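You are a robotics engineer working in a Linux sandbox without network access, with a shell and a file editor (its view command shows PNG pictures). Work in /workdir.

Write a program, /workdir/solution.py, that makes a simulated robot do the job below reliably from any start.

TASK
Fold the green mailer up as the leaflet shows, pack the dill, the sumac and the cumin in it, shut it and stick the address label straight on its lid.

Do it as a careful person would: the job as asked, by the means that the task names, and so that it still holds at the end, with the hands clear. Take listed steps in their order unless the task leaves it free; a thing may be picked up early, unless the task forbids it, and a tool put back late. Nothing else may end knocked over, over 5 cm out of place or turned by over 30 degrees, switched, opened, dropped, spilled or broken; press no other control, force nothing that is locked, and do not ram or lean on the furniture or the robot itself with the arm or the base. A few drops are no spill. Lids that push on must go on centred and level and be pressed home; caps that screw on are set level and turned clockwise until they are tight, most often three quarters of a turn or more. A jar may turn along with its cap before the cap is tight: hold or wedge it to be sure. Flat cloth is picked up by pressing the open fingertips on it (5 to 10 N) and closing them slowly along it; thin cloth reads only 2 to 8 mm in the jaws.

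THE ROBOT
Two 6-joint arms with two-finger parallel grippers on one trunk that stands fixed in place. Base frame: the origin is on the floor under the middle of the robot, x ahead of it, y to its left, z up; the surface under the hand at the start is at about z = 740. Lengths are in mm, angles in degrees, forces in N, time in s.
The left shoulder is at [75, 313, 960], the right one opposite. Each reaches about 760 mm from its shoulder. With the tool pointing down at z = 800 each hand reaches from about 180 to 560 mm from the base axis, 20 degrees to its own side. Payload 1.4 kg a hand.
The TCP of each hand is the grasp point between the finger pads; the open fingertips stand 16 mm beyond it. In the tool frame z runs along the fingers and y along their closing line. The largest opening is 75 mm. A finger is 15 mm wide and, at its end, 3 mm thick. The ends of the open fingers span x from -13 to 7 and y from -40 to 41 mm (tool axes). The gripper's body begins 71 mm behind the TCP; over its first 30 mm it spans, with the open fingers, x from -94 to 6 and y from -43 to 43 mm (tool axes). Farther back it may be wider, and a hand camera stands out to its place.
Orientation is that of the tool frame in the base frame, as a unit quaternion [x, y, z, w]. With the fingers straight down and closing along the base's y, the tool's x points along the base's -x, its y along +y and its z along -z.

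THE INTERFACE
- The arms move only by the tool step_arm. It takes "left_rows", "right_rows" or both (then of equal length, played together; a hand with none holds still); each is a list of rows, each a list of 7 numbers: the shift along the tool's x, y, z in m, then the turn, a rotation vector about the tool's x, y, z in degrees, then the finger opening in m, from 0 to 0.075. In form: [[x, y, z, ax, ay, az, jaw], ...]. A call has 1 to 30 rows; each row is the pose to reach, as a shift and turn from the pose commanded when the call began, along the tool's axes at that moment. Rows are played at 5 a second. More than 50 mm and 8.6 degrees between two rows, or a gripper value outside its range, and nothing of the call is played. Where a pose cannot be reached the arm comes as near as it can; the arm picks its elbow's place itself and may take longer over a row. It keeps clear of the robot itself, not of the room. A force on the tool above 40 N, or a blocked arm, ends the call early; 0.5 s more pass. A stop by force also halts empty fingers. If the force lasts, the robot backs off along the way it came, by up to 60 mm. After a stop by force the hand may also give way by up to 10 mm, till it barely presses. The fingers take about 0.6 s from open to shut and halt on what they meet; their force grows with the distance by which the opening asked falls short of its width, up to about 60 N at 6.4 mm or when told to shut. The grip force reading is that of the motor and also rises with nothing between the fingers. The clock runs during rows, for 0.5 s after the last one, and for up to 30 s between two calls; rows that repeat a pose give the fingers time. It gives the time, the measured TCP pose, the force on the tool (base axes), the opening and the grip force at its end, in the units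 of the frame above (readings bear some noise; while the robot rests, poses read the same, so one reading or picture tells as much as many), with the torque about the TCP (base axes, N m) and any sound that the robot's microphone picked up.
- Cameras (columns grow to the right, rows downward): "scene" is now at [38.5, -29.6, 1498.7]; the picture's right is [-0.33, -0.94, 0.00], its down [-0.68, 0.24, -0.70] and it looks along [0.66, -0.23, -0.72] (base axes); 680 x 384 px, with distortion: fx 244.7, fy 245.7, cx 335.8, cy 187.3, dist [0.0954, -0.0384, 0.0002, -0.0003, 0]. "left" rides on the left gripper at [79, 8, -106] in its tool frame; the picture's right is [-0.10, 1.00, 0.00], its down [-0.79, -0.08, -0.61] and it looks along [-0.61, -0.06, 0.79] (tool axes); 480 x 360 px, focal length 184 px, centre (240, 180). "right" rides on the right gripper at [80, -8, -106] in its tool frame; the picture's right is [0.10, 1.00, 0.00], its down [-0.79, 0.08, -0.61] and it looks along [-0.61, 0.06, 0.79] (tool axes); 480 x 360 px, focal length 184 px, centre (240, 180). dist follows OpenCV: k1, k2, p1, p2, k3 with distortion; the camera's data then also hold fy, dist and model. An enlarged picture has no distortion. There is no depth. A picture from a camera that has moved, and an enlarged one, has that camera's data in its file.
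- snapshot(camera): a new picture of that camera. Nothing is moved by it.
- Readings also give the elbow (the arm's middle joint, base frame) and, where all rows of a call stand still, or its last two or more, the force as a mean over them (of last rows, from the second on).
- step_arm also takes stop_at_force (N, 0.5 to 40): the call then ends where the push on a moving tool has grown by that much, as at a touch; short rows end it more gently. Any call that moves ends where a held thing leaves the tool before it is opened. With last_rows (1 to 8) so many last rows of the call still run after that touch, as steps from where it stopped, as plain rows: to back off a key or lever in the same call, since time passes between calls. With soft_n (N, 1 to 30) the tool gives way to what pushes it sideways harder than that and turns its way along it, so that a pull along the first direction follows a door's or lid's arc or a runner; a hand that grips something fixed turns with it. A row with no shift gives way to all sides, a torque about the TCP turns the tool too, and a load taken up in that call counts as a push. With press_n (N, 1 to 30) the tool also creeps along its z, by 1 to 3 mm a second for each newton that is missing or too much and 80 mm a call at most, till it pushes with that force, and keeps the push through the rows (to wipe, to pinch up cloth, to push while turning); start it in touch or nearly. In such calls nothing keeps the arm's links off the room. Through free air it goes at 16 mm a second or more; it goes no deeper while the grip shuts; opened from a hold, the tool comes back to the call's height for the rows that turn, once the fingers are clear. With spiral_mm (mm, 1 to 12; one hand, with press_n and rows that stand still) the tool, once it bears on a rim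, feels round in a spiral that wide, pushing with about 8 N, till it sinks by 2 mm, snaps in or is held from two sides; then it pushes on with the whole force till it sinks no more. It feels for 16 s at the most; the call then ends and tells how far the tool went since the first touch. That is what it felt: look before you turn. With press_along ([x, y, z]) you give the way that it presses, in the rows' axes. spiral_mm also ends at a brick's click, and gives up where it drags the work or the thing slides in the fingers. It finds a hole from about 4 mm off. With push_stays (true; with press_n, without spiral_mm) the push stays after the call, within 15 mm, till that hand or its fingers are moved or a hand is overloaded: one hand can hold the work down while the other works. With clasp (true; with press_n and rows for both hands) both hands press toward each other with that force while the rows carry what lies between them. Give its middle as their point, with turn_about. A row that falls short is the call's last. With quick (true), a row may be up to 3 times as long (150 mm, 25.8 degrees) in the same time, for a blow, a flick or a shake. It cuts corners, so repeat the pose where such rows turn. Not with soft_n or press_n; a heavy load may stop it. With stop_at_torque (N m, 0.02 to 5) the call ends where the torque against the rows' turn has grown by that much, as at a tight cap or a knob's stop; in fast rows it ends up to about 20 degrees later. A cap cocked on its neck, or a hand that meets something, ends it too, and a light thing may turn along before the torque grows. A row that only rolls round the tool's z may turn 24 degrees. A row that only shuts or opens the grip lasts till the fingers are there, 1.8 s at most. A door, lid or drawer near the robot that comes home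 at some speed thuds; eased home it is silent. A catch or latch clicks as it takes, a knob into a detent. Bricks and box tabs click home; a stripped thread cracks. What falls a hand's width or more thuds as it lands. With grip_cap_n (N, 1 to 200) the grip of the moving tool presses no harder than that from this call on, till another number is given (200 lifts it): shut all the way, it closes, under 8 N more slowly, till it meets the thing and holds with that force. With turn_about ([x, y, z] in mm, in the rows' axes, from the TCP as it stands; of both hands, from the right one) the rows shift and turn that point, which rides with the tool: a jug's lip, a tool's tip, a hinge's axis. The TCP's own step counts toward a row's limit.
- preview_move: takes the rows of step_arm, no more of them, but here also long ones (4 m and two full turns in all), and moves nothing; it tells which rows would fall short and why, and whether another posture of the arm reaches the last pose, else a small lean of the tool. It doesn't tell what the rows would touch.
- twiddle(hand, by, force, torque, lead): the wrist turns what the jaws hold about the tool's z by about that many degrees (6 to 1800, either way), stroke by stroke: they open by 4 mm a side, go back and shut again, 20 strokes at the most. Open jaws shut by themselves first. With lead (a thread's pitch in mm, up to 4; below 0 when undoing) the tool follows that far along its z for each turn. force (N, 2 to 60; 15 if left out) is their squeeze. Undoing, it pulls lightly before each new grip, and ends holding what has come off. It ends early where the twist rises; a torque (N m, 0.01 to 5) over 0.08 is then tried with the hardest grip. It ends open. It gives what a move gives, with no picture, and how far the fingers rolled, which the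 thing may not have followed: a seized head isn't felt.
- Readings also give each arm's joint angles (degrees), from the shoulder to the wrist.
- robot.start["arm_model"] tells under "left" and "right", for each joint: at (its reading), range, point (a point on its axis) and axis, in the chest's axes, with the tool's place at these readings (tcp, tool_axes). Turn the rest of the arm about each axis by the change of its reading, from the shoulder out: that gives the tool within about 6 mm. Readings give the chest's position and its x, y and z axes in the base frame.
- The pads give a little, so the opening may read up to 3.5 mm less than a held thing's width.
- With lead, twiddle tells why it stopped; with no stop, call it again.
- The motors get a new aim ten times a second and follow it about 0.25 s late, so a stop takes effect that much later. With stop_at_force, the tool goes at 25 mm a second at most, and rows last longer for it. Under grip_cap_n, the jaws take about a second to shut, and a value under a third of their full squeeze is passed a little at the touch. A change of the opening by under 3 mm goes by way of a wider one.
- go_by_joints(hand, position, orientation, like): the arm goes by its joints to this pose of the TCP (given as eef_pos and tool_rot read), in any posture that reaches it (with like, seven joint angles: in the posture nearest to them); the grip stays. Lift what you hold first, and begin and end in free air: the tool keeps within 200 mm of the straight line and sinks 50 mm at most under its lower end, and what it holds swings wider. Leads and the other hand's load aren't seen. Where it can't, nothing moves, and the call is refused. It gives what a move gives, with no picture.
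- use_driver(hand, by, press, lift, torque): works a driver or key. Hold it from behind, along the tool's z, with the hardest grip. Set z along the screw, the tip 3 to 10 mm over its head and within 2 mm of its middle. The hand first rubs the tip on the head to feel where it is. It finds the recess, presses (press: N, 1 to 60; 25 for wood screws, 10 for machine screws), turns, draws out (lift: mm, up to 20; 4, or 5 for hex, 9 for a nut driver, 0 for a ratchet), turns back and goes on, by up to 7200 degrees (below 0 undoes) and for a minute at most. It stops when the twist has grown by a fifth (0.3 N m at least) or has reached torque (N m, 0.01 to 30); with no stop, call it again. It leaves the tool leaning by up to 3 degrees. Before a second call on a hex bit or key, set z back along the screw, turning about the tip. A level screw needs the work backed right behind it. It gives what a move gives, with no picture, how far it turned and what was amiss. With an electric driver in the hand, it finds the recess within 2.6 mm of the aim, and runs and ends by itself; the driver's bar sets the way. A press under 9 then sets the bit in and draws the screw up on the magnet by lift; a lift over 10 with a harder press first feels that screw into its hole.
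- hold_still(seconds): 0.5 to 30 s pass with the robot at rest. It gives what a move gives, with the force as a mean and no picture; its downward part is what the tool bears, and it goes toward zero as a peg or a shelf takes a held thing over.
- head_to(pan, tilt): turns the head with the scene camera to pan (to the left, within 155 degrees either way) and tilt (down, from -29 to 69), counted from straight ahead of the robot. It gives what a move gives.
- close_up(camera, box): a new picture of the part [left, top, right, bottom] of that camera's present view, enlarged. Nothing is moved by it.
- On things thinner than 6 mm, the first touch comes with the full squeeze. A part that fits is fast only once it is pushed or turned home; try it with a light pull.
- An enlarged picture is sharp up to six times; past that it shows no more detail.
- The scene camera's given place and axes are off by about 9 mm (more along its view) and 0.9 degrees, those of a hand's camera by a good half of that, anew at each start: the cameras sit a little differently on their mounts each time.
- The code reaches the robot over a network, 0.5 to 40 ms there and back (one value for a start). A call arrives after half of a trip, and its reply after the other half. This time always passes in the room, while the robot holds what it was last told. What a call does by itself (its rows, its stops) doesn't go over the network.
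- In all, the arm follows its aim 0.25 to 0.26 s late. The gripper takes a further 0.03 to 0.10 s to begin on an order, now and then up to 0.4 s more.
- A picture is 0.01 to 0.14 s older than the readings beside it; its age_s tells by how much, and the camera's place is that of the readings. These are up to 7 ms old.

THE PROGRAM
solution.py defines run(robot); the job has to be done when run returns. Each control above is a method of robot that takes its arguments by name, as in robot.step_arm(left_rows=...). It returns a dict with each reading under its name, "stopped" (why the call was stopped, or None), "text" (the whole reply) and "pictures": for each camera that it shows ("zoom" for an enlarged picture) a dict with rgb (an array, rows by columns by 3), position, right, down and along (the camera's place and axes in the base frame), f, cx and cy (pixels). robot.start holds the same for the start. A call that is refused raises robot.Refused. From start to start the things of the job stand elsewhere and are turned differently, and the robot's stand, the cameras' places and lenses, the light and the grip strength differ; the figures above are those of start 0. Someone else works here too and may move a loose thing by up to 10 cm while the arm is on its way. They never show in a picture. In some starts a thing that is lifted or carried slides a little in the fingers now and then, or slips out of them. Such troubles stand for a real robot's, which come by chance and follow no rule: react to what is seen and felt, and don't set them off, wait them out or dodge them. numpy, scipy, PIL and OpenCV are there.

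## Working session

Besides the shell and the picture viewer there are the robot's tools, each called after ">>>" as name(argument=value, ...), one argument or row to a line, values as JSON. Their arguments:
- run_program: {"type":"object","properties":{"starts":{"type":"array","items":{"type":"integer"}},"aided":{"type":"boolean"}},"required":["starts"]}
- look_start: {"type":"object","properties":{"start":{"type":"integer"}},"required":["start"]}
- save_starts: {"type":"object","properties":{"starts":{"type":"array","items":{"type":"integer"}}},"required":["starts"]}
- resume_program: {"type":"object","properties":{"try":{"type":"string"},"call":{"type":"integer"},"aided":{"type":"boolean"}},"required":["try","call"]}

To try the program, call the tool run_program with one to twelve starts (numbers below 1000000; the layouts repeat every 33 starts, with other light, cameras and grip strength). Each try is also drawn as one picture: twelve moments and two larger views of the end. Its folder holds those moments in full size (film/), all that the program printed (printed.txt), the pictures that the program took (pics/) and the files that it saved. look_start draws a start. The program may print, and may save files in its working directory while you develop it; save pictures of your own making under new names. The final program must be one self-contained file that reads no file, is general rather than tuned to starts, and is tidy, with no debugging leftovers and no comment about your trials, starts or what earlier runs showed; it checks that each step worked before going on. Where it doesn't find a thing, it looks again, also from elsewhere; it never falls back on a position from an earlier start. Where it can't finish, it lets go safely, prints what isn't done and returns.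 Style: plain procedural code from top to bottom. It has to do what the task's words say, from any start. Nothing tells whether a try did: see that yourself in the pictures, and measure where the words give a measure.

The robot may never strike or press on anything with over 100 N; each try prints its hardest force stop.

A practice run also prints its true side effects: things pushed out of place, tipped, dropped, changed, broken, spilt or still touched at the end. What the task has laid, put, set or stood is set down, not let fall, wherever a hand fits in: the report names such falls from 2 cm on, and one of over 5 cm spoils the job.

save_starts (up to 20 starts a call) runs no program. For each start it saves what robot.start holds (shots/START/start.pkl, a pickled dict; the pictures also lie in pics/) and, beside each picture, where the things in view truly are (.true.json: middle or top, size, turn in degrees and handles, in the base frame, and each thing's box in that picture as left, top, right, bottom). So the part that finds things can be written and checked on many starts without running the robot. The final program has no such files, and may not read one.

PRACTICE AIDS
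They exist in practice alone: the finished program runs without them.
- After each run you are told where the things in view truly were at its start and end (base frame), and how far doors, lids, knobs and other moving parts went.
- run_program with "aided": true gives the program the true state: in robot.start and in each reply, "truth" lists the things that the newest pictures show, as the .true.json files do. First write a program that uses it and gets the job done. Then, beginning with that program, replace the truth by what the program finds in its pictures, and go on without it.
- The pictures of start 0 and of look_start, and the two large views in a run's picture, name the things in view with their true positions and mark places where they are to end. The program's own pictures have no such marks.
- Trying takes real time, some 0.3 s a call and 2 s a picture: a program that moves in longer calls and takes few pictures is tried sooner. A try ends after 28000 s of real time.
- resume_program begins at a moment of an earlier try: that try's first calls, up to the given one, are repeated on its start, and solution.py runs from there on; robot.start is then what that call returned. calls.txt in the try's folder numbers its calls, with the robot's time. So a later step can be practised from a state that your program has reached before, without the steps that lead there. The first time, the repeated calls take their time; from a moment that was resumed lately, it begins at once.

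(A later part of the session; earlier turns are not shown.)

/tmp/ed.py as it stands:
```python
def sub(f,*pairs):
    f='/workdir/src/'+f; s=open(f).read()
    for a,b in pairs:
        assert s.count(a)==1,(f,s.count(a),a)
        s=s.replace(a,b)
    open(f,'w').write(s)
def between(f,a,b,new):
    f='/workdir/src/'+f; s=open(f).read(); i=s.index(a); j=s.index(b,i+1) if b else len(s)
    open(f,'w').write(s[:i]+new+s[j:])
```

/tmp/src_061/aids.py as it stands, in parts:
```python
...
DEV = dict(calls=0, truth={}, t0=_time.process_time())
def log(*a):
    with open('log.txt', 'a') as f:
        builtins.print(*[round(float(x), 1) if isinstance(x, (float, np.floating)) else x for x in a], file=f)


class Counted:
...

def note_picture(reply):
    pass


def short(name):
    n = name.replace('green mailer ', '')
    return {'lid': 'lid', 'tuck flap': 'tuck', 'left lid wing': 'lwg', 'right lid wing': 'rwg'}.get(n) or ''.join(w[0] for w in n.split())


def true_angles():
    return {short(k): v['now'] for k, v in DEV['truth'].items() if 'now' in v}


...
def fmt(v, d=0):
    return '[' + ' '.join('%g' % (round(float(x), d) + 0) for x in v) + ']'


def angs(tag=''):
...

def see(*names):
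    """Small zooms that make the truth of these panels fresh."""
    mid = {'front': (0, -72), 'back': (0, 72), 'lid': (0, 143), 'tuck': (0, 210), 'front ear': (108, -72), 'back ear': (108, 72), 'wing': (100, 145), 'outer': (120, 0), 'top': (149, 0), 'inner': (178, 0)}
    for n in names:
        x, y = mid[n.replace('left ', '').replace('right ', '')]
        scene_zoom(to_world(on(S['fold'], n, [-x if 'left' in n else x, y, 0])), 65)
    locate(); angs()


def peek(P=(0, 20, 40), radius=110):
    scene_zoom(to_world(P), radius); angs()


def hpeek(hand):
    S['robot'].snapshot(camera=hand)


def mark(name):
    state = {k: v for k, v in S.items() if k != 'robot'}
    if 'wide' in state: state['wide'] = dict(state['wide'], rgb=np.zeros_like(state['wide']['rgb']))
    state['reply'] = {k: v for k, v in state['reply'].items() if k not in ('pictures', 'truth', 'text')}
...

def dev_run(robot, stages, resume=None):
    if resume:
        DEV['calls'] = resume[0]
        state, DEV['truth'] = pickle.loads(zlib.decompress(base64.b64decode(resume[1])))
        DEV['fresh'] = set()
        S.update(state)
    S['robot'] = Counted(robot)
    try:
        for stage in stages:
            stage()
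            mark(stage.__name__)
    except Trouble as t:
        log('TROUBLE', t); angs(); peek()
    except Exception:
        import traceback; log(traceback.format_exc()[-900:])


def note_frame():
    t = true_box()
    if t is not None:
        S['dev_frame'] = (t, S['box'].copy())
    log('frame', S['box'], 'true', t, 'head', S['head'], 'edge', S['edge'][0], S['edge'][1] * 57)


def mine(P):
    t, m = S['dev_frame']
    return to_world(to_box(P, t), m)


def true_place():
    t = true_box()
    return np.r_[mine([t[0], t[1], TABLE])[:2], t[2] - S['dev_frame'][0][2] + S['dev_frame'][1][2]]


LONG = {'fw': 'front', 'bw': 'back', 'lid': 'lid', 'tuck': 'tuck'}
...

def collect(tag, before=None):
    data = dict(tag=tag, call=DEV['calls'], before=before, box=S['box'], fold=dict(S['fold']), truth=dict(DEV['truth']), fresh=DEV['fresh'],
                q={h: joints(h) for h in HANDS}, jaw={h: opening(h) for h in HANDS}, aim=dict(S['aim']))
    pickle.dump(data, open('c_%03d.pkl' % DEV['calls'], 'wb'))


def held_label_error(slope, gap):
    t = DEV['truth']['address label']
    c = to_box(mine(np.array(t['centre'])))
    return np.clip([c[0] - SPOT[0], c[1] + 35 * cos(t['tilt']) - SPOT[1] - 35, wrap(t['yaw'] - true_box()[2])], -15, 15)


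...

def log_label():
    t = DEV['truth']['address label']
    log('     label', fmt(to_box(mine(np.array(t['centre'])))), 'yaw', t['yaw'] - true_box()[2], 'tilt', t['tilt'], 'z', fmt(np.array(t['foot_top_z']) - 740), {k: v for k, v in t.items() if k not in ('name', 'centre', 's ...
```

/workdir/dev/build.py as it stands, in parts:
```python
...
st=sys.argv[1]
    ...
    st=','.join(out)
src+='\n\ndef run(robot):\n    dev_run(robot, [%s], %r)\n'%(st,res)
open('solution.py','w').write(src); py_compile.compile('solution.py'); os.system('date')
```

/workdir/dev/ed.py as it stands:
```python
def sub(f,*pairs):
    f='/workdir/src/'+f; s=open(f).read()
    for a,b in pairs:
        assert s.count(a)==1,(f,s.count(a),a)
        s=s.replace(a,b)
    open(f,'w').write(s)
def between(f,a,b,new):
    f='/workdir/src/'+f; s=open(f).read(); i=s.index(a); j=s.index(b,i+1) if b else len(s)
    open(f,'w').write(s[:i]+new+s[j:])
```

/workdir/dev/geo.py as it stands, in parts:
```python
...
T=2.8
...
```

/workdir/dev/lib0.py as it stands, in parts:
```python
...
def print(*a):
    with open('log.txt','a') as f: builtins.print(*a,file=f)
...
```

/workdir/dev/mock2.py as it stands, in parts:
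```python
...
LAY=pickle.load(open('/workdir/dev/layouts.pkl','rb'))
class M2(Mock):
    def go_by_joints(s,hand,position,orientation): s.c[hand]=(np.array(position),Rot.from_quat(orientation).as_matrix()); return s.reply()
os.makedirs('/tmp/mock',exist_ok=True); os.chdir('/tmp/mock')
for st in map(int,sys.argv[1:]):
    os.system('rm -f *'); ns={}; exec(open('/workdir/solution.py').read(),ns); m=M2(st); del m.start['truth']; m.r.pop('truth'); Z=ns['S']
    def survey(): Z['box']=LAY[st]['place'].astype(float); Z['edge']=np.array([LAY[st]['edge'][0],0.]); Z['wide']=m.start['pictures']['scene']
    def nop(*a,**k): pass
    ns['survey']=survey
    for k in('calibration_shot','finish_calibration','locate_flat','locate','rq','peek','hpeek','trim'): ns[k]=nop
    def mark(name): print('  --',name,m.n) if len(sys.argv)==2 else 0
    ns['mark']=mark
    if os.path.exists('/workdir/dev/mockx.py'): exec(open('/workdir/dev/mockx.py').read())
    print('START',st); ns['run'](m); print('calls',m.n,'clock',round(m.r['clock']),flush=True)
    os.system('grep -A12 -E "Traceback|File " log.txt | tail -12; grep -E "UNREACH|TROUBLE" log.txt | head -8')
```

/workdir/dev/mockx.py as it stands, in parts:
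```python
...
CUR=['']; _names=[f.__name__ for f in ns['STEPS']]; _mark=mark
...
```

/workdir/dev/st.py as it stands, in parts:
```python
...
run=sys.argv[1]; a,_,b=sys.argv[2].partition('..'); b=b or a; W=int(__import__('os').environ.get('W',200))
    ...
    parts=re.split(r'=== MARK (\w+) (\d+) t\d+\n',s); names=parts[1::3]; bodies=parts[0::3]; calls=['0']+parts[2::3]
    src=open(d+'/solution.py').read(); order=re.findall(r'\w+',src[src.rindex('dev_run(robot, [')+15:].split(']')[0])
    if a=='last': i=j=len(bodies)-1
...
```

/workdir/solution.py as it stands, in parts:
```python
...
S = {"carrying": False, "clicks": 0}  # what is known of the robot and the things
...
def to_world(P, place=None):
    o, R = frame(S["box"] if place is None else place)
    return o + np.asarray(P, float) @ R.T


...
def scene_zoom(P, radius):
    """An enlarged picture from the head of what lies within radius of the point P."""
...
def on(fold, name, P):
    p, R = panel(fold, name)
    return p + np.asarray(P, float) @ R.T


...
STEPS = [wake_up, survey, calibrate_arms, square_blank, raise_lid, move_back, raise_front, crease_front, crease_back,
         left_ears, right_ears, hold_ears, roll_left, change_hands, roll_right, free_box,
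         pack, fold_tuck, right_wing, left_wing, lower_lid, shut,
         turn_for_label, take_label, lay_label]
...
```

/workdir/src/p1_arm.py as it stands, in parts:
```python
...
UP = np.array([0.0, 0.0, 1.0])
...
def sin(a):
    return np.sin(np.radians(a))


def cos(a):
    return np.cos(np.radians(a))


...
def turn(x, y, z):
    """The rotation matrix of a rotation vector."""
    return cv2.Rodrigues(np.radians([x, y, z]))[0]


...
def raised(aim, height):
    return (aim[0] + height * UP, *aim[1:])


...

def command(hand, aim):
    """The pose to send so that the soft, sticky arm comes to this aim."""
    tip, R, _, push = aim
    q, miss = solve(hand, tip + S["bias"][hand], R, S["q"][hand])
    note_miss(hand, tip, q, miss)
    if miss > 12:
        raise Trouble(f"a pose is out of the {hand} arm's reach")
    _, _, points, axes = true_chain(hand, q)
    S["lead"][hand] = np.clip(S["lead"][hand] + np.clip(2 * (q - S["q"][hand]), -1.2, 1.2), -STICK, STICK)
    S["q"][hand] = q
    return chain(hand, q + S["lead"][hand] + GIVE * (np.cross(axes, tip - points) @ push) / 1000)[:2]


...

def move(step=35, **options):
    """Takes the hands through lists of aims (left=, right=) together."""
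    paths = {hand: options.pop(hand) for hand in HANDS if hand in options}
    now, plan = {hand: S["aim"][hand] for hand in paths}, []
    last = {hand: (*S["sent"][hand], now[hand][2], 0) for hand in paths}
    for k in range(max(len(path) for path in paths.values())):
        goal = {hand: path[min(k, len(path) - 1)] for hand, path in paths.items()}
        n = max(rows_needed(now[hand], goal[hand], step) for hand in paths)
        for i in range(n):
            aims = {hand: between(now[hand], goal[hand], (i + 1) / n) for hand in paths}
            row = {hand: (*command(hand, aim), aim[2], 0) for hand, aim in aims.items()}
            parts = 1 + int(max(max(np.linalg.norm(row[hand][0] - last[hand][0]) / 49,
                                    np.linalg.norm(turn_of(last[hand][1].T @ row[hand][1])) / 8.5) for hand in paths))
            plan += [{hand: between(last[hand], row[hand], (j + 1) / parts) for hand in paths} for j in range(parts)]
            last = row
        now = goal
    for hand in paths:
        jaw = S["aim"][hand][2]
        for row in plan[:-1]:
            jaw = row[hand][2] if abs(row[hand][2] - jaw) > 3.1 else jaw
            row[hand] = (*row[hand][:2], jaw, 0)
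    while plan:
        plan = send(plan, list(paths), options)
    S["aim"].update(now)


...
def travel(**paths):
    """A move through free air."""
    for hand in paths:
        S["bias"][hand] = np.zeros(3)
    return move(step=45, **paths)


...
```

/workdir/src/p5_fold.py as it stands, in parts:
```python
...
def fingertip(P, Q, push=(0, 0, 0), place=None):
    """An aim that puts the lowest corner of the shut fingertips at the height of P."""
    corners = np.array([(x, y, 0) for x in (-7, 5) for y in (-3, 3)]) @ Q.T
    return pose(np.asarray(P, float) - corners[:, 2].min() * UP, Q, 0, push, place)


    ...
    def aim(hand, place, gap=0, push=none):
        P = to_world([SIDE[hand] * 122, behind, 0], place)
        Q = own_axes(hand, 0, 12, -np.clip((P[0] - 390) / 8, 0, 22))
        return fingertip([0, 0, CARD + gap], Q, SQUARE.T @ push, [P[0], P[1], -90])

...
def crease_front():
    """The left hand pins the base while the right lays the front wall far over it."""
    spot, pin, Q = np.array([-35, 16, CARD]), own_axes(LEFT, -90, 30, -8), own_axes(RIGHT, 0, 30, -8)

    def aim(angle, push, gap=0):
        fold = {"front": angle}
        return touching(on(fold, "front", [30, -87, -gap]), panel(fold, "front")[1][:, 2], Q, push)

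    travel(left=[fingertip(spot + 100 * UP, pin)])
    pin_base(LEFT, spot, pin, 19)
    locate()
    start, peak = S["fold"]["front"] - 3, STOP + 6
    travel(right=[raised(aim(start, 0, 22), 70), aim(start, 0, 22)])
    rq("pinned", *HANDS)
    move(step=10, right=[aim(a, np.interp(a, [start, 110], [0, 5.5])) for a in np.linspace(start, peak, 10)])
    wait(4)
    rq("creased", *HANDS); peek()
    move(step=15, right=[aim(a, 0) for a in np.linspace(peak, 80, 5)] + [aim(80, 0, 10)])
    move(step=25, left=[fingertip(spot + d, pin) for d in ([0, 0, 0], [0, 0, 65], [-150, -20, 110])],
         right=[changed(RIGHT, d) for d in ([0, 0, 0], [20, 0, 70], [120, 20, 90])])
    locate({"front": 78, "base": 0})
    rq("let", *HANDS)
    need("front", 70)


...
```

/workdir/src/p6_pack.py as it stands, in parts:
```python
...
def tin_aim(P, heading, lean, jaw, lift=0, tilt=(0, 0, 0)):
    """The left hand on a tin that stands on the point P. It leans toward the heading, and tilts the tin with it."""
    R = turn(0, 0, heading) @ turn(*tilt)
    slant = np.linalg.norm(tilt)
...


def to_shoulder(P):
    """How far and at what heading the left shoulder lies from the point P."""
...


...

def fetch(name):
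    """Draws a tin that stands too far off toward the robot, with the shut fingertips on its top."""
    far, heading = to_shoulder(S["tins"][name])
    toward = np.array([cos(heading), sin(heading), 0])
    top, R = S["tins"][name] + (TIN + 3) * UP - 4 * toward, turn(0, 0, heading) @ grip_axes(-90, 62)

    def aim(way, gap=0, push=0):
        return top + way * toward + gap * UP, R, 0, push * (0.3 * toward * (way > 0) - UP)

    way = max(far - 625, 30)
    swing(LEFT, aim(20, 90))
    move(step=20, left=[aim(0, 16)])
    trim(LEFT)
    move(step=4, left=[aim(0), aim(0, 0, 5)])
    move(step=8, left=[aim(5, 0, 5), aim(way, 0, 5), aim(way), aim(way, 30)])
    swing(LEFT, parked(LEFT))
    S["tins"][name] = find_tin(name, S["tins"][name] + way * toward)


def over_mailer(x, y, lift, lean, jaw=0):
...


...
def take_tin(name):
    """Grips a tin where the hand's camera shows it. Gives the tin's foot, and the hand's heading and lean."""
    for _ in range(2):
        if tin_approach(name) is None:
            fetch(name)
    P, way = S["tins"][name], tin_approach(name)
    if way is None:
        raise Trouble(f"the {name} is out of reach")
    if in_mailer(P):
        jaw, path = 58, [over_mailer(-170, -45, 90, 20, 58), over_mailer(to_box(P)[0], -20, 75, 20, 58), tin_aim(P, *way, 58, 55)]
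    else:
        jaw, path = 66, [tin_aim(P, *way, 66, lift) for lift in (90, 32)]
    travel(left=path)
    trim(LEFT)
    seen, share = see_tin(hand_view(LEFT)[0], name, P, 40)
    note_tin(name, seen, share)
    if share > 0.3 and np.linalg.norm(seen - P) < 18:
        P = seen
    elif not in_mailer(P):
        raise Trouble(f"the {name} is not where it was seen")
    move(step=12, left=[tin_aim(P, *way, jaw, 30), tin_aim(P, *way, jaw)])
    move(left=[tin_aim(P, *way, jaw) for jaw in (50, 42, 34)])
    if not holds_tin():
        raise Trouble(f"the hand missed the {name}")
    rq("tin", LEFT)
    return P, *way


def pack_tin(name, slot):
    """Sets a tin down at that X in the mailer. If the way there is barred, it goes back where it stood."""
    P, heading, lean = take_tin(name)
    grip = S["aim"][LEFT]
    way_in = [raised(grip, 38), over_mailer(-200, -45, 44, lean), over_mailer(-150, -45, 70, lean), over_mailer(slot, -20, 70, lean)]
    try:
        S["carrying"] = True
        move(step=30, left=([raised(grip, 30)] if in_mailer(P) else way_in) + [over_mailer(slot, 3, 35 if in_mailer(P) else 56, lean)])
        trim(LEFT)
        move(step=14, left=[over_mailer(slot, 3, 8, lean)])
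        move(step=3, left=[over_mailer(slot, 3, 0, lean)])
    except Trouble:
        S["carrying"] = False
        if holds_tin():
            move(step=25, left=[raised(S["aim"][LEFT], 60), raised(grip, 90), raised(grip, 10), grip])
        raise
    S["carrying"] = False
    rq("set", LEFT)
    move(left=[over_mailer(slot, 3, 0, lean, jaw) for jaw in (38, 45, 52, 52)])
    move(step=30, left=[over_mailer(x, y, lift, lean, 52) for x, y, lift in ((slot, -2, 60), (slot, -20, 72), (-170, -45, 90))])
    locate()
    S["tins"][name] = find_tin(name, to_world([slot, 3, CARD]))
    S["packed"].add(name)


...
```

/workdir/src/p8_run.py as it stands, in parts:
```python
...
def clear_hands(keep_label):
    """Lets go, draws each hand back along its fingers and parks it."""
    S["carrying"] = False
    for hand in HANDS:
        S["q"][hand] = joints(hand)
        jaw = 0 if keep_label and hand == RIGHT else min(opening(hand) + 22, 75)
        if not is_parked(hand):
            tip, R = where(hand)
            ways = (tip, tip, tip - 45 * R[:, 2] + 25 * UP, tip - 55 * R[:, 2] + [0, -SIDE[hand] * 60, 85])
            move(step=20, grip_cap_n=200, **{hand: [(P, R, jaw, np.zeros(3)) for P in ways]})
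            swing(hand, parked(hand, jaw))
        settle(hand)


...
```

```bash
cd /workdir && cat dev/mockx.py
```

```text
def both(**k): return {h+' '+n.replace('_',' '):v for h in ('left','right') for n,v in k.items()}
AFTER={'raise_lid':{'back':43,'lid':0},'raise_front':{'front':60},'crease_front':{'front':80},'crease_back':{'back':79},
 'hold_ears':{'back':85,'front':87},'fold_tuck':{'tuck':72},'right_wing':{'right wing':85},'left_wing':{'left wing':85},'lower_lid':{'lid':44},'shut':{'lid':90,'tuck':90,'left wing':90,'right wing':90}}
for _h in ('left','right'): AFTER['roll_'+_h]={_h+' outer':90,_h+' top':82,_h+' inner':98,_h+' back ear':90,_h+' front ear':90}
def mark(name):
    if len(sys.argv)==2: print('  --',name,m.n,round(m.r['clock']))
    Z['fold'].update(AFTER.get(name,{}))
ns['mark']=mark
ns['see']=nop; ns['angs']=nop; ns['scene_zoom']=nop; ns['true_angles']=lambda:{'lwt':90,'rwt':90}
def find_tins(): return {n:np.array(LAY[st]['T'][n]['centre'])-[0,0,11] for n in ns['TINS']}
ns['find_tins']=find_tins
def wrap_(name,after):
    f=ns[name]
    def g(*a,**k): r=f(*a,**k); after(*a,**k); return r
    ns[name]=g
wrap_('fold_ear',lambda h,w:Z['fold'].update({h+' '+w+' ear':84}))
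wrap_('drag',lambda goal,*a:Z.update(box=np.array(goal)))
_travel=ns['travel']; _step=m.step_arm; SHORT={v:k for k,v in ns['LONG'].items()}
def travel(**p):
    m.free=list(p); _travel(**p); m.free=None
m.free=None; ns['travel']=travel
def card(h,p,R,j):
    B=ns['frame'](Z['box'])[1]
    D=[d for d in dists({SHORT[k]:v for k,v in Z['fold'].items()},{h[0].upper():(ns['to_box'](p+16*R[:,2]),B.T@R,j)},3) if d[2]!='table']
    return D[0] if D else None
m.card=card

def find_label(): T=LAY[st]['T']['address label']; return np.array([*T['centre'][:2],T['yaw'],75],float)
ns['find_label']=find_label; ns['log_label']=nop
ns['hand_view']=lambda h:(None,None); ns['paper']=nop; ns['fit_rim']=lambda c,i,r,x,*a:(x,1)

ns['lock_side']=(lambda f:lambda *a:(f(*a),Z.update(clicks=Z['clicks']+1)))(ns['lock_side']); ns['collect']=nop; ns['held_label_error']=lambda *a:np.zeros(3)
_tfl=ns['turn_for_label']
def locate():
    import sys
    if sys._getframe(1).f_code.co_name=='turn_for_label': Z['box']=Z['box']+[15,0,-70-Z['box'][2]]
ns['locate']=locate
import geo as _g
_HPTS={k:np.vstack([a+np.linspace(0,1,4)[:,None]*(b-a) for _,F in _g.FACES['L'+k] for a,b in zip(F,np.roll(F,1,0))]) for k in _g.HP}
def obst(h,p,R,j,q):
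    lb=find_label(); out=[]
    pts=[(k,p+R[:,1]*j/2*({'p':1,'m':-1}[k[-1]] if k[:3] in('tip','fin') else 0)+V@R.T,0) for k,V in _HPTS.items()]
    pts+=[(n,a+np.linspace(0,1,8)[:,None]*(b-a),min(r,45)) for n,a,b,r in caps(m.m[h],q)[1:5]]
    for k,P,r in pts:
        if h=='right':
            d=np.abs(ns['to_box'](P,lb)-[0,47,37])-[60,61,38]
            if 'label' in CUR[0] and k[:3]=='tip': continue
            out.append(((np.linalg.norm(np.maximum(d,0),axis=1)+np.minimum(d.max(1),0)).min()-r,k,'feeder'))
        elif CUR[0] in _names[:_names.index('pack')]:
            for n,c in find_tins().items():
                d=np.c_[np.linalg.norm(P[:,:2]-c[:2],axis=1)-21,P[:,2]-770]
                out.append(((np.linalg.norm(np.maximum(d,0),axis=1)+np.minimum(d.max(1),0)).min()-r,k,n))
    return min(out) if out else (99,)
m.obst=obst
CUR=['']; _names=[f.__name__ for f in ns['STEPS']]; _mark=mark
def mark(name): _mark(name); CUR[0]=(_names+[''])[_names.index(name)+1]; m.cur=CUR[0]; name in('move_back','right_ears','roll_right') and print('box',Z['box'].round(),end=' ')
ns['mark']=mark; m.cur=''
```

```bash
cd /workdir && python3 - <<'E'
exec(open('dev/ed.py').read())
F='aids.py'
between(F,'def note_picture','def short','')
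between(F,'def see(','def mark','''def see(*names):
    """Small zooms that make the truth of these panels fresh."""
    if 'dev_frame' not in S:
        return
    mid = {'front': (0, -72), 'back': (0, 72), 'lid': (0, 143), 'tuck': (0, 210), 'front ear': (108, -72), 'back ear': (108, 72), 'wing': (100, 145), 'outer': (120, 0), 'top': (149, 0), 'inner': (178, 0)}
    for n in names:
        x, y = mid[n.replace('left ', '').replace('right ', '')]
        scene_zoom(to_world(on(S['fold'], n, [-x if 'left' in n else x, y, 0])), 65)
    angs()


def peek(P=(0, 20, 40), radius=110):
    scene_zoom(to_world(P), radius); angs()


def lpeek(place=None):
    scene_zoom(to_world([19, 0, 70]) if place is None else to_world([0, 0, 90], place), 70); log_label()


''')
between(F,'def dev_run','def note_frame','''def dev_run(robot, names, resume=None):
    global wake_up
    if resume:
        DEV['calls'] = resume[0]
        state, DEV['truth'] = pickle.loads(zlib.decompress(base64.b64decode(resume[1])))
        DEV['fresh'] = set()
        wake_up = lambda robot: S.update(state, robot=robot)
    table = {s[0].__name__: s for s in STEPS}
    STEPS[:] = [table.get(n) or (globals()[n], 1, (), n) for n in names]
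    try:
        _run(Counted(robot))
    except Exception:
        import traceback; log(traceback.format_exc()[-900:])


def note_trouble(step, trouble):
    log('TROUBLE #%d' % DEV['calls'], step.__name__, trouble)
    if not isinstance(trouble, Trouble):
        import traceback; log(traceback.format_exc()[-600:])
    if 'wide' in S: peek((0, 20, 40), 170)


def note_look(score, against, place, fold, free):
    import sys
    out = []
    if 'dev_frame' in S:
        e = place - true_place(); T = {LONG[k]: v for k, v in true_angles().items()}
        if (np.abs(e) > [3.5, 3, 2]).any(): out.append('PLACE' + fmt(e))
        out += ['%s:%.0f/%.0f' % (n, fold[n], T[n]) for n in free if n in T and abs(fold[n] - T[n]) > (4.5 if n in ('back', 'lid', 'front', 'tuck') else 11)]
    else:
        last = DEV.setdefault('seen', {})
        for n in free:
            if abs(fold[n] - last.get(n, 0)) > 2.5: last[n] = fold[n]; out.append('%s=%.0f' % (n, fold[n]))
        if np.abs(place - last.get('box', 0)).max() > 2.5: last['box'] = place; out.append('box' + fmt(place))
    if out or score < 60 or against > .3 * score: log('    look#%d %d/%d' % (DEV['calls'], score, against), *out)
    pickle.dump(dict(call=DEV['calls'], box=S['box'], fold=dict(S['fold']), free=free, place=place, seen=fold), open('l_%04d.pkl' % DEV['calls'], 'wb'))


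def note_tin(name, P, share):
    t = DEV['truth'].get(name) if 'dev_frame' in S else None
    log('    ', name, fmt(P), '%.2f' % share, 'e' + fmt(P - mine(np.array(t['centre']) - [0, 0, 11])) if t else '')


def note_label(place, agree):
    t = DEV['truth'].get('address label') if 'dev_frame' in S else None
    log('     label', fmt(place), '%.2f' % agree, 'e' + fmt(place[:2] - mine(np.array(t['centre']))[:2]) if t else '')


''')
between(F,'def collect','def log_label','')
sub(F,("    t = DEV['truth']['address label']\n    log('     label', fmt(to_box","    t = DEV['truth'].get('address label')\n    if t and 'dev_frame' in S: log('     label', fmt(to_box"))
s=open('dev/build.py').read()
s=s.replace("names=[f.__name__ for f in ns['STEPS']]","names=[f[0].__name__ for f in ns['STEPS']]").replace("src+='\\n\\ndef run(robot):\\n    dev_run(robot, [%s], %r)\\n'%(st,res)","src+='\\n\\n_run = run\\n\\n\\ndef run(robot):\\n    dev_run(robot, %r, %r)\\n'%(st.split(','),res)")
open('dev/build.py','w').write(s)
s=open('dev/mock2.py').read()
a=s.index("    def survey()"); b=s.index("    if os.path.exists('/workdir/dev/mockx")
s=s[:a]+s[b:]
s=s.replace('grep -E "UNREACH|TROUBLE" log.txt | head -8','grep -E "UNREACH" log.txt | head -8')
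open('dev/mock2.py','w').write(s)
s=open('dev/mockx.py').read()
obst=s[s.index('import geo as _g'):s.index("CUR=['']")]
card=s[s.index("_travel=ns['travel']"):s.index("def find_label")]
open('dev/mockx.py','w').write('''def nop(*a,**k): pass
for k in('calibration_shot','rq','peek','lpeek','trim','see','angs','scene_zoom','log_label','need_card','paper','note_tin','fingertips','note_trouble'): ns[k]=nop
T0=LAY[st]['T']; FAIL=set(os.environ.get('FAIL','').split(','))
def find_tins(): return {n:np.array(T0[n]['centre'])-[0,0,11] for n in ns['TINS']}
def find_label(): T=T0['address label']; return np.array([*T['centre'][:2],T['yaw'],75],float)
def flat():
    Z['box']=LAY[st]['place'].astype(float); Z['wide']=m.start['pictures']['scene']; Z['head']=np.zeros(6); return Z['wide']
ns.update(find_flat_blank=flat,fit_camera=lambda *a:(np.zeros(6),),find_table_edge=lambda *a:(np.array([LAY[st]['edge'][0],0.]),),note_colours=nop,note_frame=nop,find_label=find_label,
  find_tin=lambda n,near=None:find_tins()[n] if near is None else near,hand_view=lambda h:(None,None),fit_rim=lambda c,i,r,x,*a:(np.array(x,float),1),see_tin=lambda c,n,P,s:(P,1),
  holds_tin=lambda:True,fit_arm=lambda *a:np.ones(9),calibration_shot=lambda h,s:s.append(0),see_label=lambda p,r:(np.array(p),1),true_angles=dict)
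def locate(expected=None):
    import sys
    if sys._getframe(1).f_code.co_name=='turn_mailer': Z['box']=Z['box']+[15,0,-70-Z['box'][2]]
    Z['fold'].update(expected or {})
ns['locate']=locate
_need=ns['need']
def need(n,a):
    if CUR[0] in FAIL:
        FAIL.discard(CUR[0]); Z['fold'][n]=a-8
    _need(n,a)
ns['need']=need
def pinch(*a,f=ns['pinch_side'],n=[0]):
    f(*a); n[0]+=1
    if 'pinch' not in FAIL or n[0]%5==0: Z['clicks']+=1
ns['pinch_side']=pinch
'''+card+obst+'''CUR=['survey']; _names=[f[0].__name__ for f in ns['STEPS']]
def mark(name):
    if len(sys.argv)==2: print('  --',name,m.n,round(m.r['clock']))
    CUR[0]=m.cur=(_names+[''])[_names.index(name)+1]
    if name=='shut': Z['fold'].update({'left wing':90,'right wing':90})
ns['mark']=mark; m.cur=''
''')
s=open('dev/st.py').read()
s=s.replace("src.rindex('dev_run(robot, [')+15","src.rindex('dev_run(robot, [')+15")
open('dev/st.py','w').write(s)
E
python3 dev/build.py all && python3 -m pyflakes solution.py 2>/dev/null | head; python3 dev/mock2.py 20 7 2>&1 | grep -v -E "^  --|wrist wrist|turn_for_label card|put_label_on card|lower_lid card" | cut -c1-170
```

```text
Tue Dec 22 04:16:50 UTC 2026
START 20
calls 1 clock 0
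  File "<string>", line 2173, in attempt
  File "<string>", line 1089, in survey
  File "<string>", line 28, in travel
  File "<string>", line 302, in travel
  File "<string>", line 284, in move
  File "<string>", line 247, in send
  File "<string>", line 84, in ask
  File "<string>", line 2222, in call
  File "<string>", line 40, in step_arm
  File "<string>", line 32, in card
KeyError: 'base'

START 7
calls 1 clock 0
  File "<string>", line 2173, in attempt
  File "<string>", line 1089, in survey
  File "<string>", line 28, in travel
  File "<string>", line 302, in travel
  File "<string>", line 284, in move
  File "<string>", line 247, in send
  File "<string>", line 84, in ask
  File "<string>", line 2222, in call
  File "<string>", line 40, in step_arm
  File "<string>", line 32, in card
KeyError: 'base'
```

```bash
cd /workdir && sed -i "s/for k,v in Z\['fold'\].items()}/for k,v in Z['fold'].items() if k!='base'}/" dev/mockx.py && (python3 dev/mock2.py 20 7 2>&1 | grep -v -E "^  --|wrist wrist|turn_for_label card|put_label_on card|lower_lid card" | cut -c1-170 > /tmp/m1.txt & sleep 1; sed "s#/tmp/mock'#/tmp/mockb'#g" dev/mock2.py > /tmp/mock2b.py; FAIL=raise_lid,crease_front,left_ears,pinch,fold_tuck,right_wing,shut python3 /tmp/mock2b.py 27 2>&1 | grep -v -E "^  --|wrist wrist|turn_for_label card|put_label_on card|lower_lid card" | cut -c1-170 > /tmp/m2.txt; wait); cat /tmp/m1.txt /tmp/m2.txt
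```

```text
START 20
call 56 crease_front arms 1 camc wrist row 12
Trouble in pack: a pose is out of the left arm's reach.
Trouble in pack: a pose is out of the left arm's reach.
Trouble in pack: a pose is out of the left arm's reach.
Trouble in pack: a pose is out of the left arm's reach.
Trouble in pack: a pose is out of the left arm's reach.
Trouble in pack: a pose is out of the left arm's reach.
Trouble in pack: a pose is out of the left arm's reach.
Trouble in pack: a pose is out of the left arm's reach.
Not done: packing the tins, bending the tuck flap, bending the right wing, bending the left wing, lowering the lid, shutting the lid, putting the label on, rubbing the la
calls 149 clock 365
UNREACH left [-288.6  230.   103. ] [-0.9 74.7 15.  72.  90.   0. ] 14.1
UNREACH left [-288.6  230.   103. ] [-0.9 74.7 15.  72.  90.   0. ] 14.1
UNREACH left [-288.6  230.   103. ] [-0.9 74.7 15.  72.  90.   0. ] 14.1
UNREACH left [-288.6  230.   103. ] [-0.9 74.7 15.  72.  90.   0. ] 14.1
UNREACH left [-288.6  230.   103. ] [-0.9 74.7 15.  72.  90.   0. ] 14.1
UNREACH left [-288.6  230.   103. ] [-0.9 74.7 15.  72.  90.   0. ] 14.1
UNREACH left [-288.6  230.   103. ] [-0.9 74.7 15.  72.  90.   0. ] 14.1
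UNREACH left [-288.6  230.   103. ] [-0.9 74.7 15.  72.  90.   0. ] 14.1
START 7
call 56 crease_front arms 1 camc wrist row 12
call 64 crease_back OBST 0 finm feeder row 7/8
call 68 crease_back OBST 2 finm feeder row 0/13
call 88 right_ears OBST 8 body feeder row 17/19
call 89 right_ears OBST 8 body feeder row 3/17
call 178 right_wing card (-0.1, 'Lfinp', 'tuck') row 3/4
call 193 left_wing card (2.4, 'Rfinm', 'tuck') row 3/4
call 256 rub_label card (-4.8, 'Rtipm', 'riw') row 0/23
The mailer is folded, packed, shut and labelled.
calls 256 clock 595
START 27
Trouble in raise_lid: the back crease stands at only 36 degrees.
Trouble in raise_lid: a pose is out of the left arm's reach.
Trouble in raise_lid: a pose is out of the left arm's reach.
Trouble in raise_lid: a pose is out of the left arm's reach.
Trouble in letting go: a pose is out of the left arm's reach.
Trouble in letting go: a pose is out of the left arm's reach.
Not done: raising the back wall, moving the mailer off the table's edge, raising the front wall, creasing the front wall, creasing the back wall, folding the left ears in
calls 41 clock 103
UNREACH left [-200.6  169.5  155.2] [ -7.6  67.   35.1  86.   35.3 -13.5] 16.5
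UNREACH left [-200.6  169.5  155.2] [ -7.6  67.   35.1  86.   35.3 -13.5] 16.5
UNREACH left [-200.6  169.5  155.2] [ -7.6  67.   35.1  86.   35.3 -13.5] 16.5
UNREACH left [-200.6  169.5  155.2] [ -7.6  67.   35.1  86.   35.3 -13.5] 16.5
UNREACH left [-200.6  169.5  155.2] [ -7.6  67.   35.1  86.   35.3 -13.5] 16.5
```

```bash
cd /workdir && python3 - <<'E'
exec(open('dev/ed.py').read())
sub('p1_arm.py',('def command(hand, aim):','def command(hand, aim, slack=12):'),('if miss > 12:','if miss > slack:'),
('def move(step=35, **options):\n    """Takes the hands through lists of aims (left=, right=) together."""','def move(step=35, slack=12, **options):\n    """Takes the hands through lists of aims (left=, right=) together. No aim may be out of reach by more than slack."""'),
('(*command(hand, aim), aim[2], 0)','(*command(hand, aim, slack), aim[2], 0)'),
('return move(step=45, **paths)','move(step=45, slack=40, **paths)'))
sub('p8_run.py',('move(step=20, grip_cap_n=200,','move(step=20, slack=80, grip_cap_n=200,'))
sub('p5_fold.py',('    travel(left=[fingertip(spot + 100 * UP, pin)])\n','    travel(left=[fingertip(spot + 100 * UP, pin)], right=[raised(aim(70, 0, 22), 90)])\n'),
('travel(right=[raised(aim(start, 0, 22), 70), aim(start, 0, 22)])','travel(right=[raised(aim(start, 0, 22), 60), aim(start, 0, 22)])'))
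sub('p6_pack.py',('''def fetch(name):''','''def nearer(P):
    """A point from P toward the left shoulder, at which the hand is free to turn."""
    far, heading = to_shoulder(P)
    return P + max(far - 530, 0) * np.array([cos(heading), sin(heading), 0])


def fetch(name):'''),
('[tin_aim(P, *way, 66, lift) for lift in (90, 32)]','[tin_aim(nearer(P), *way, 66, 90), tin_aim(P, *way, 66, 60), tin_aim(P, *way, 66, 32)]'),
('''    way_in = [raised(grip, 38), over_mailer(-200, -45, 44, lean), over_mailer(-150, -45, 70, lean), over_mailer(slot, -20, 70, lean)]
''','''    way_in = [raised(grip, 38), tin_aim(nearer(P), heading, lean, 0, 38)]
    way_in += [over_mailer(x, y, lift, lean) for x, y, lift in ((-200, -45, 44), (-150, -45, 70), (slot, -20, 70))]
'''))
E
python3 dev/build.py all; cat > dev/mk.sh <<'E'
#!/bin/bash
# mk.sh tag starts... : filtered dry run
t=$1; shift
sed "s#/tmp/mock'#/tmp/mock$t'#g" /workdir/dev/mock2.py > /tmp/mock2$t.py
python3 /tmp/mock2$t.py "$@" 2>&1 | grep -v -E "^  --|wrist wrist|put_label_on card|lower_lid card|rub_label card|_wing card|^The mailer is" | cut -c1-150 | uniq > /tmp/m$t.txt
E
chmod +x dev/mk.sh; dev/mk.sh a 20 4 & FAIL=raise_lid,crease_front,left_ears,pinch,fold_tuck,right_wing,shut dev/mk.sh b 27; wait; cat /tmp/ma.txt /tmp/mb.txt
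```

```text
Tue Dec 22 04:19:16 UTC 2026
START 20
calls 258 clock 605
START 4
call 33 raise_lid OBST 6 body sumac row 18/19
calls 256 clock 594
START 27
Trouble in raise_lid: the back crease stands at only 36 degrees.
Trouble in raise_lid: a pose is out of the left arm's reach.
Trouble in letting go: a pose is out of the left arm's reach.
Not done: raising the back wall, moving the mailer off the table's edge, raising the front wall, creasing the front wall, creasing the back wall, fold
calls 41 clock 103
UNREACH left [-200.6  169.5  155.2] [ -7.6  67.   35.1  86.   35.3 -13.5] 16.5
UNREACH left [-214.3  169.5  168.3] [ -9.1  73.8  16.7  86.   35.6 -15.6] 72.1
UNREACH left [-227.9  169.5  181.4] [-10.8  75.3  15.   86.   35.8 -16.5] 82.0
UNREACH left [-200.6  169.5  155.2] [ -7.6  67.   35.1  86.   35.3 -13.5] 16.5
UNREACH left [-214.3  169.5  168.3] [ -9.1  73.8  16.7  86.   35.6 -15.6] 72.1
UNREACH left [-227.9  169.5  181.4] [-10.8  75.3  15.   86.   35.8 -16.5] 82.0
UNREACH left [-200.6  169.5  155.2] [ -7.6  67.   35.1  86.   35.3 -13.5] 16.5
UNREACH left [-214.3  169.5  168.3] [ -9.1  73.8  16.7  86.   35.6 -15.6] 72.1
```

```bash
cd /workdir; wc -l src/*.py; cat src/p8_run.py
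```

```text
   197 src/aids.py
   318 src/p1_arm.py
   307 src/p2_see.py
   286 src/p3_box.py
   111 src/p3_things.py
   104 src/p4_ready.py
   505 src/p5_fold.py
   333 src/p6_pack.py
   167 src/p7_label.py
    69 src/p8_run.py
  2397 total


# ---------------------------------------------------------------- the job

# Each step, how often it may be tried, the creases that it bends, and what it is called.
STEPS = [(survey, 2, (), "finding the things"),
         (calibrate_arms, 3, (), "calibrating the arms"),
         (raise_lid, 4, (), "raising the back wall"),
         (move_back, 3, (), "moving the mailer off the table's edge"),
         (raise_front, 3, (), "raising the front wall"),
         (crease_front, 3, (), "creasing the front wall"),
         (crease_back, 3, (), "creasing the back wall"),
         (left_ears, 3, ("left front ear", "left back ear"), "folding the left ears in"),
         (right_ears, 3, ("right front ear", "right back ear"), "folding the right ears in"),
         (left_side, 3, ("left outer", "left top", "left inner"), "rolling the left side in"),
         (right_side, 3, ("right outer", "right top", "right inner"), "rolling the right side in"),
         (pack, 8, (), "packing the tins"),
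         (fold_tuck, 4, ("tuck",), "bending the tuck flap"),
         (right_wing, 3, ("right wing",), "bending the right wing"),
         (left_wing, 3, ("left wing",), "bending the left wing"),
         (lower_lid, 3, ("tuck",), "lowering the lid"),
         (shut, 4, ("tuck",), "shutting the lid"),
         (put_label_on, 4, (), "putting the label on"),
         (rub_label, 2, (), "rubbing the label down")]


def clear_hands(keep_label):
    """Lets go, draws each hand back along its fingers and parks it."""
    S["carrying"] = False
    for hand in HANDS:
        S["q"][hand] = joints(hand)
        jaw = 0 if keep_label and hand == RIGHT else min(opening(hand) + 22, 75)
        if not is_parked(hand):
            tip, R = where(hand)
            ways = (tip, tip, tip - 45 * R[:, 2] + 25 * UP, tip - 55 * R[:, 2] + [0, -SIDE[hand] * 60, 85])
            move(step=20, slack=80, grip_cap_n=200, **{hand: [(P, R, jaw, np.zeros(3)) for P in ways]})
            swing(hand, parked(hand, jaw))
        settle(hand)


def attempt(step, tries, creases):
    """Does a step. Where that fails, it clears the hands, looks how the mailer stands and tries again."""
    for k in range(tries):
        try:
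            if k:
                clear_hands(S["label"] == "hand")
            if k and step is not survey:
                locate({name: S["fold"][name] for name in ("base", *creases)})
            step()
            return True
        except (Trouble, S["robot"].Refused, ValueError, cv2.error) as trouble:
            note_trouble(step, trouble)
            print(f"Trouble in {step.__name__}: {trouble}.")
    return False


def run(robot):
    wake_up(robot)
    for k, (step, tries, creases, _) in enumerate(STEPS):
        if not attempt(step, tries, creases):
            for _ in range(2):
                try:
                    clear_hands(False)
                except (Trouble, robot.Refused) as trouble:
                    print(f"Trouble in letting go: {trouble}.")
            print("Not done: " + ", ".join(words for *_, words in STEPS[k:]) + ".")
            return
        mark(step.__name__)
    print("The mailer is folded, packed, shut and labelled.")
```

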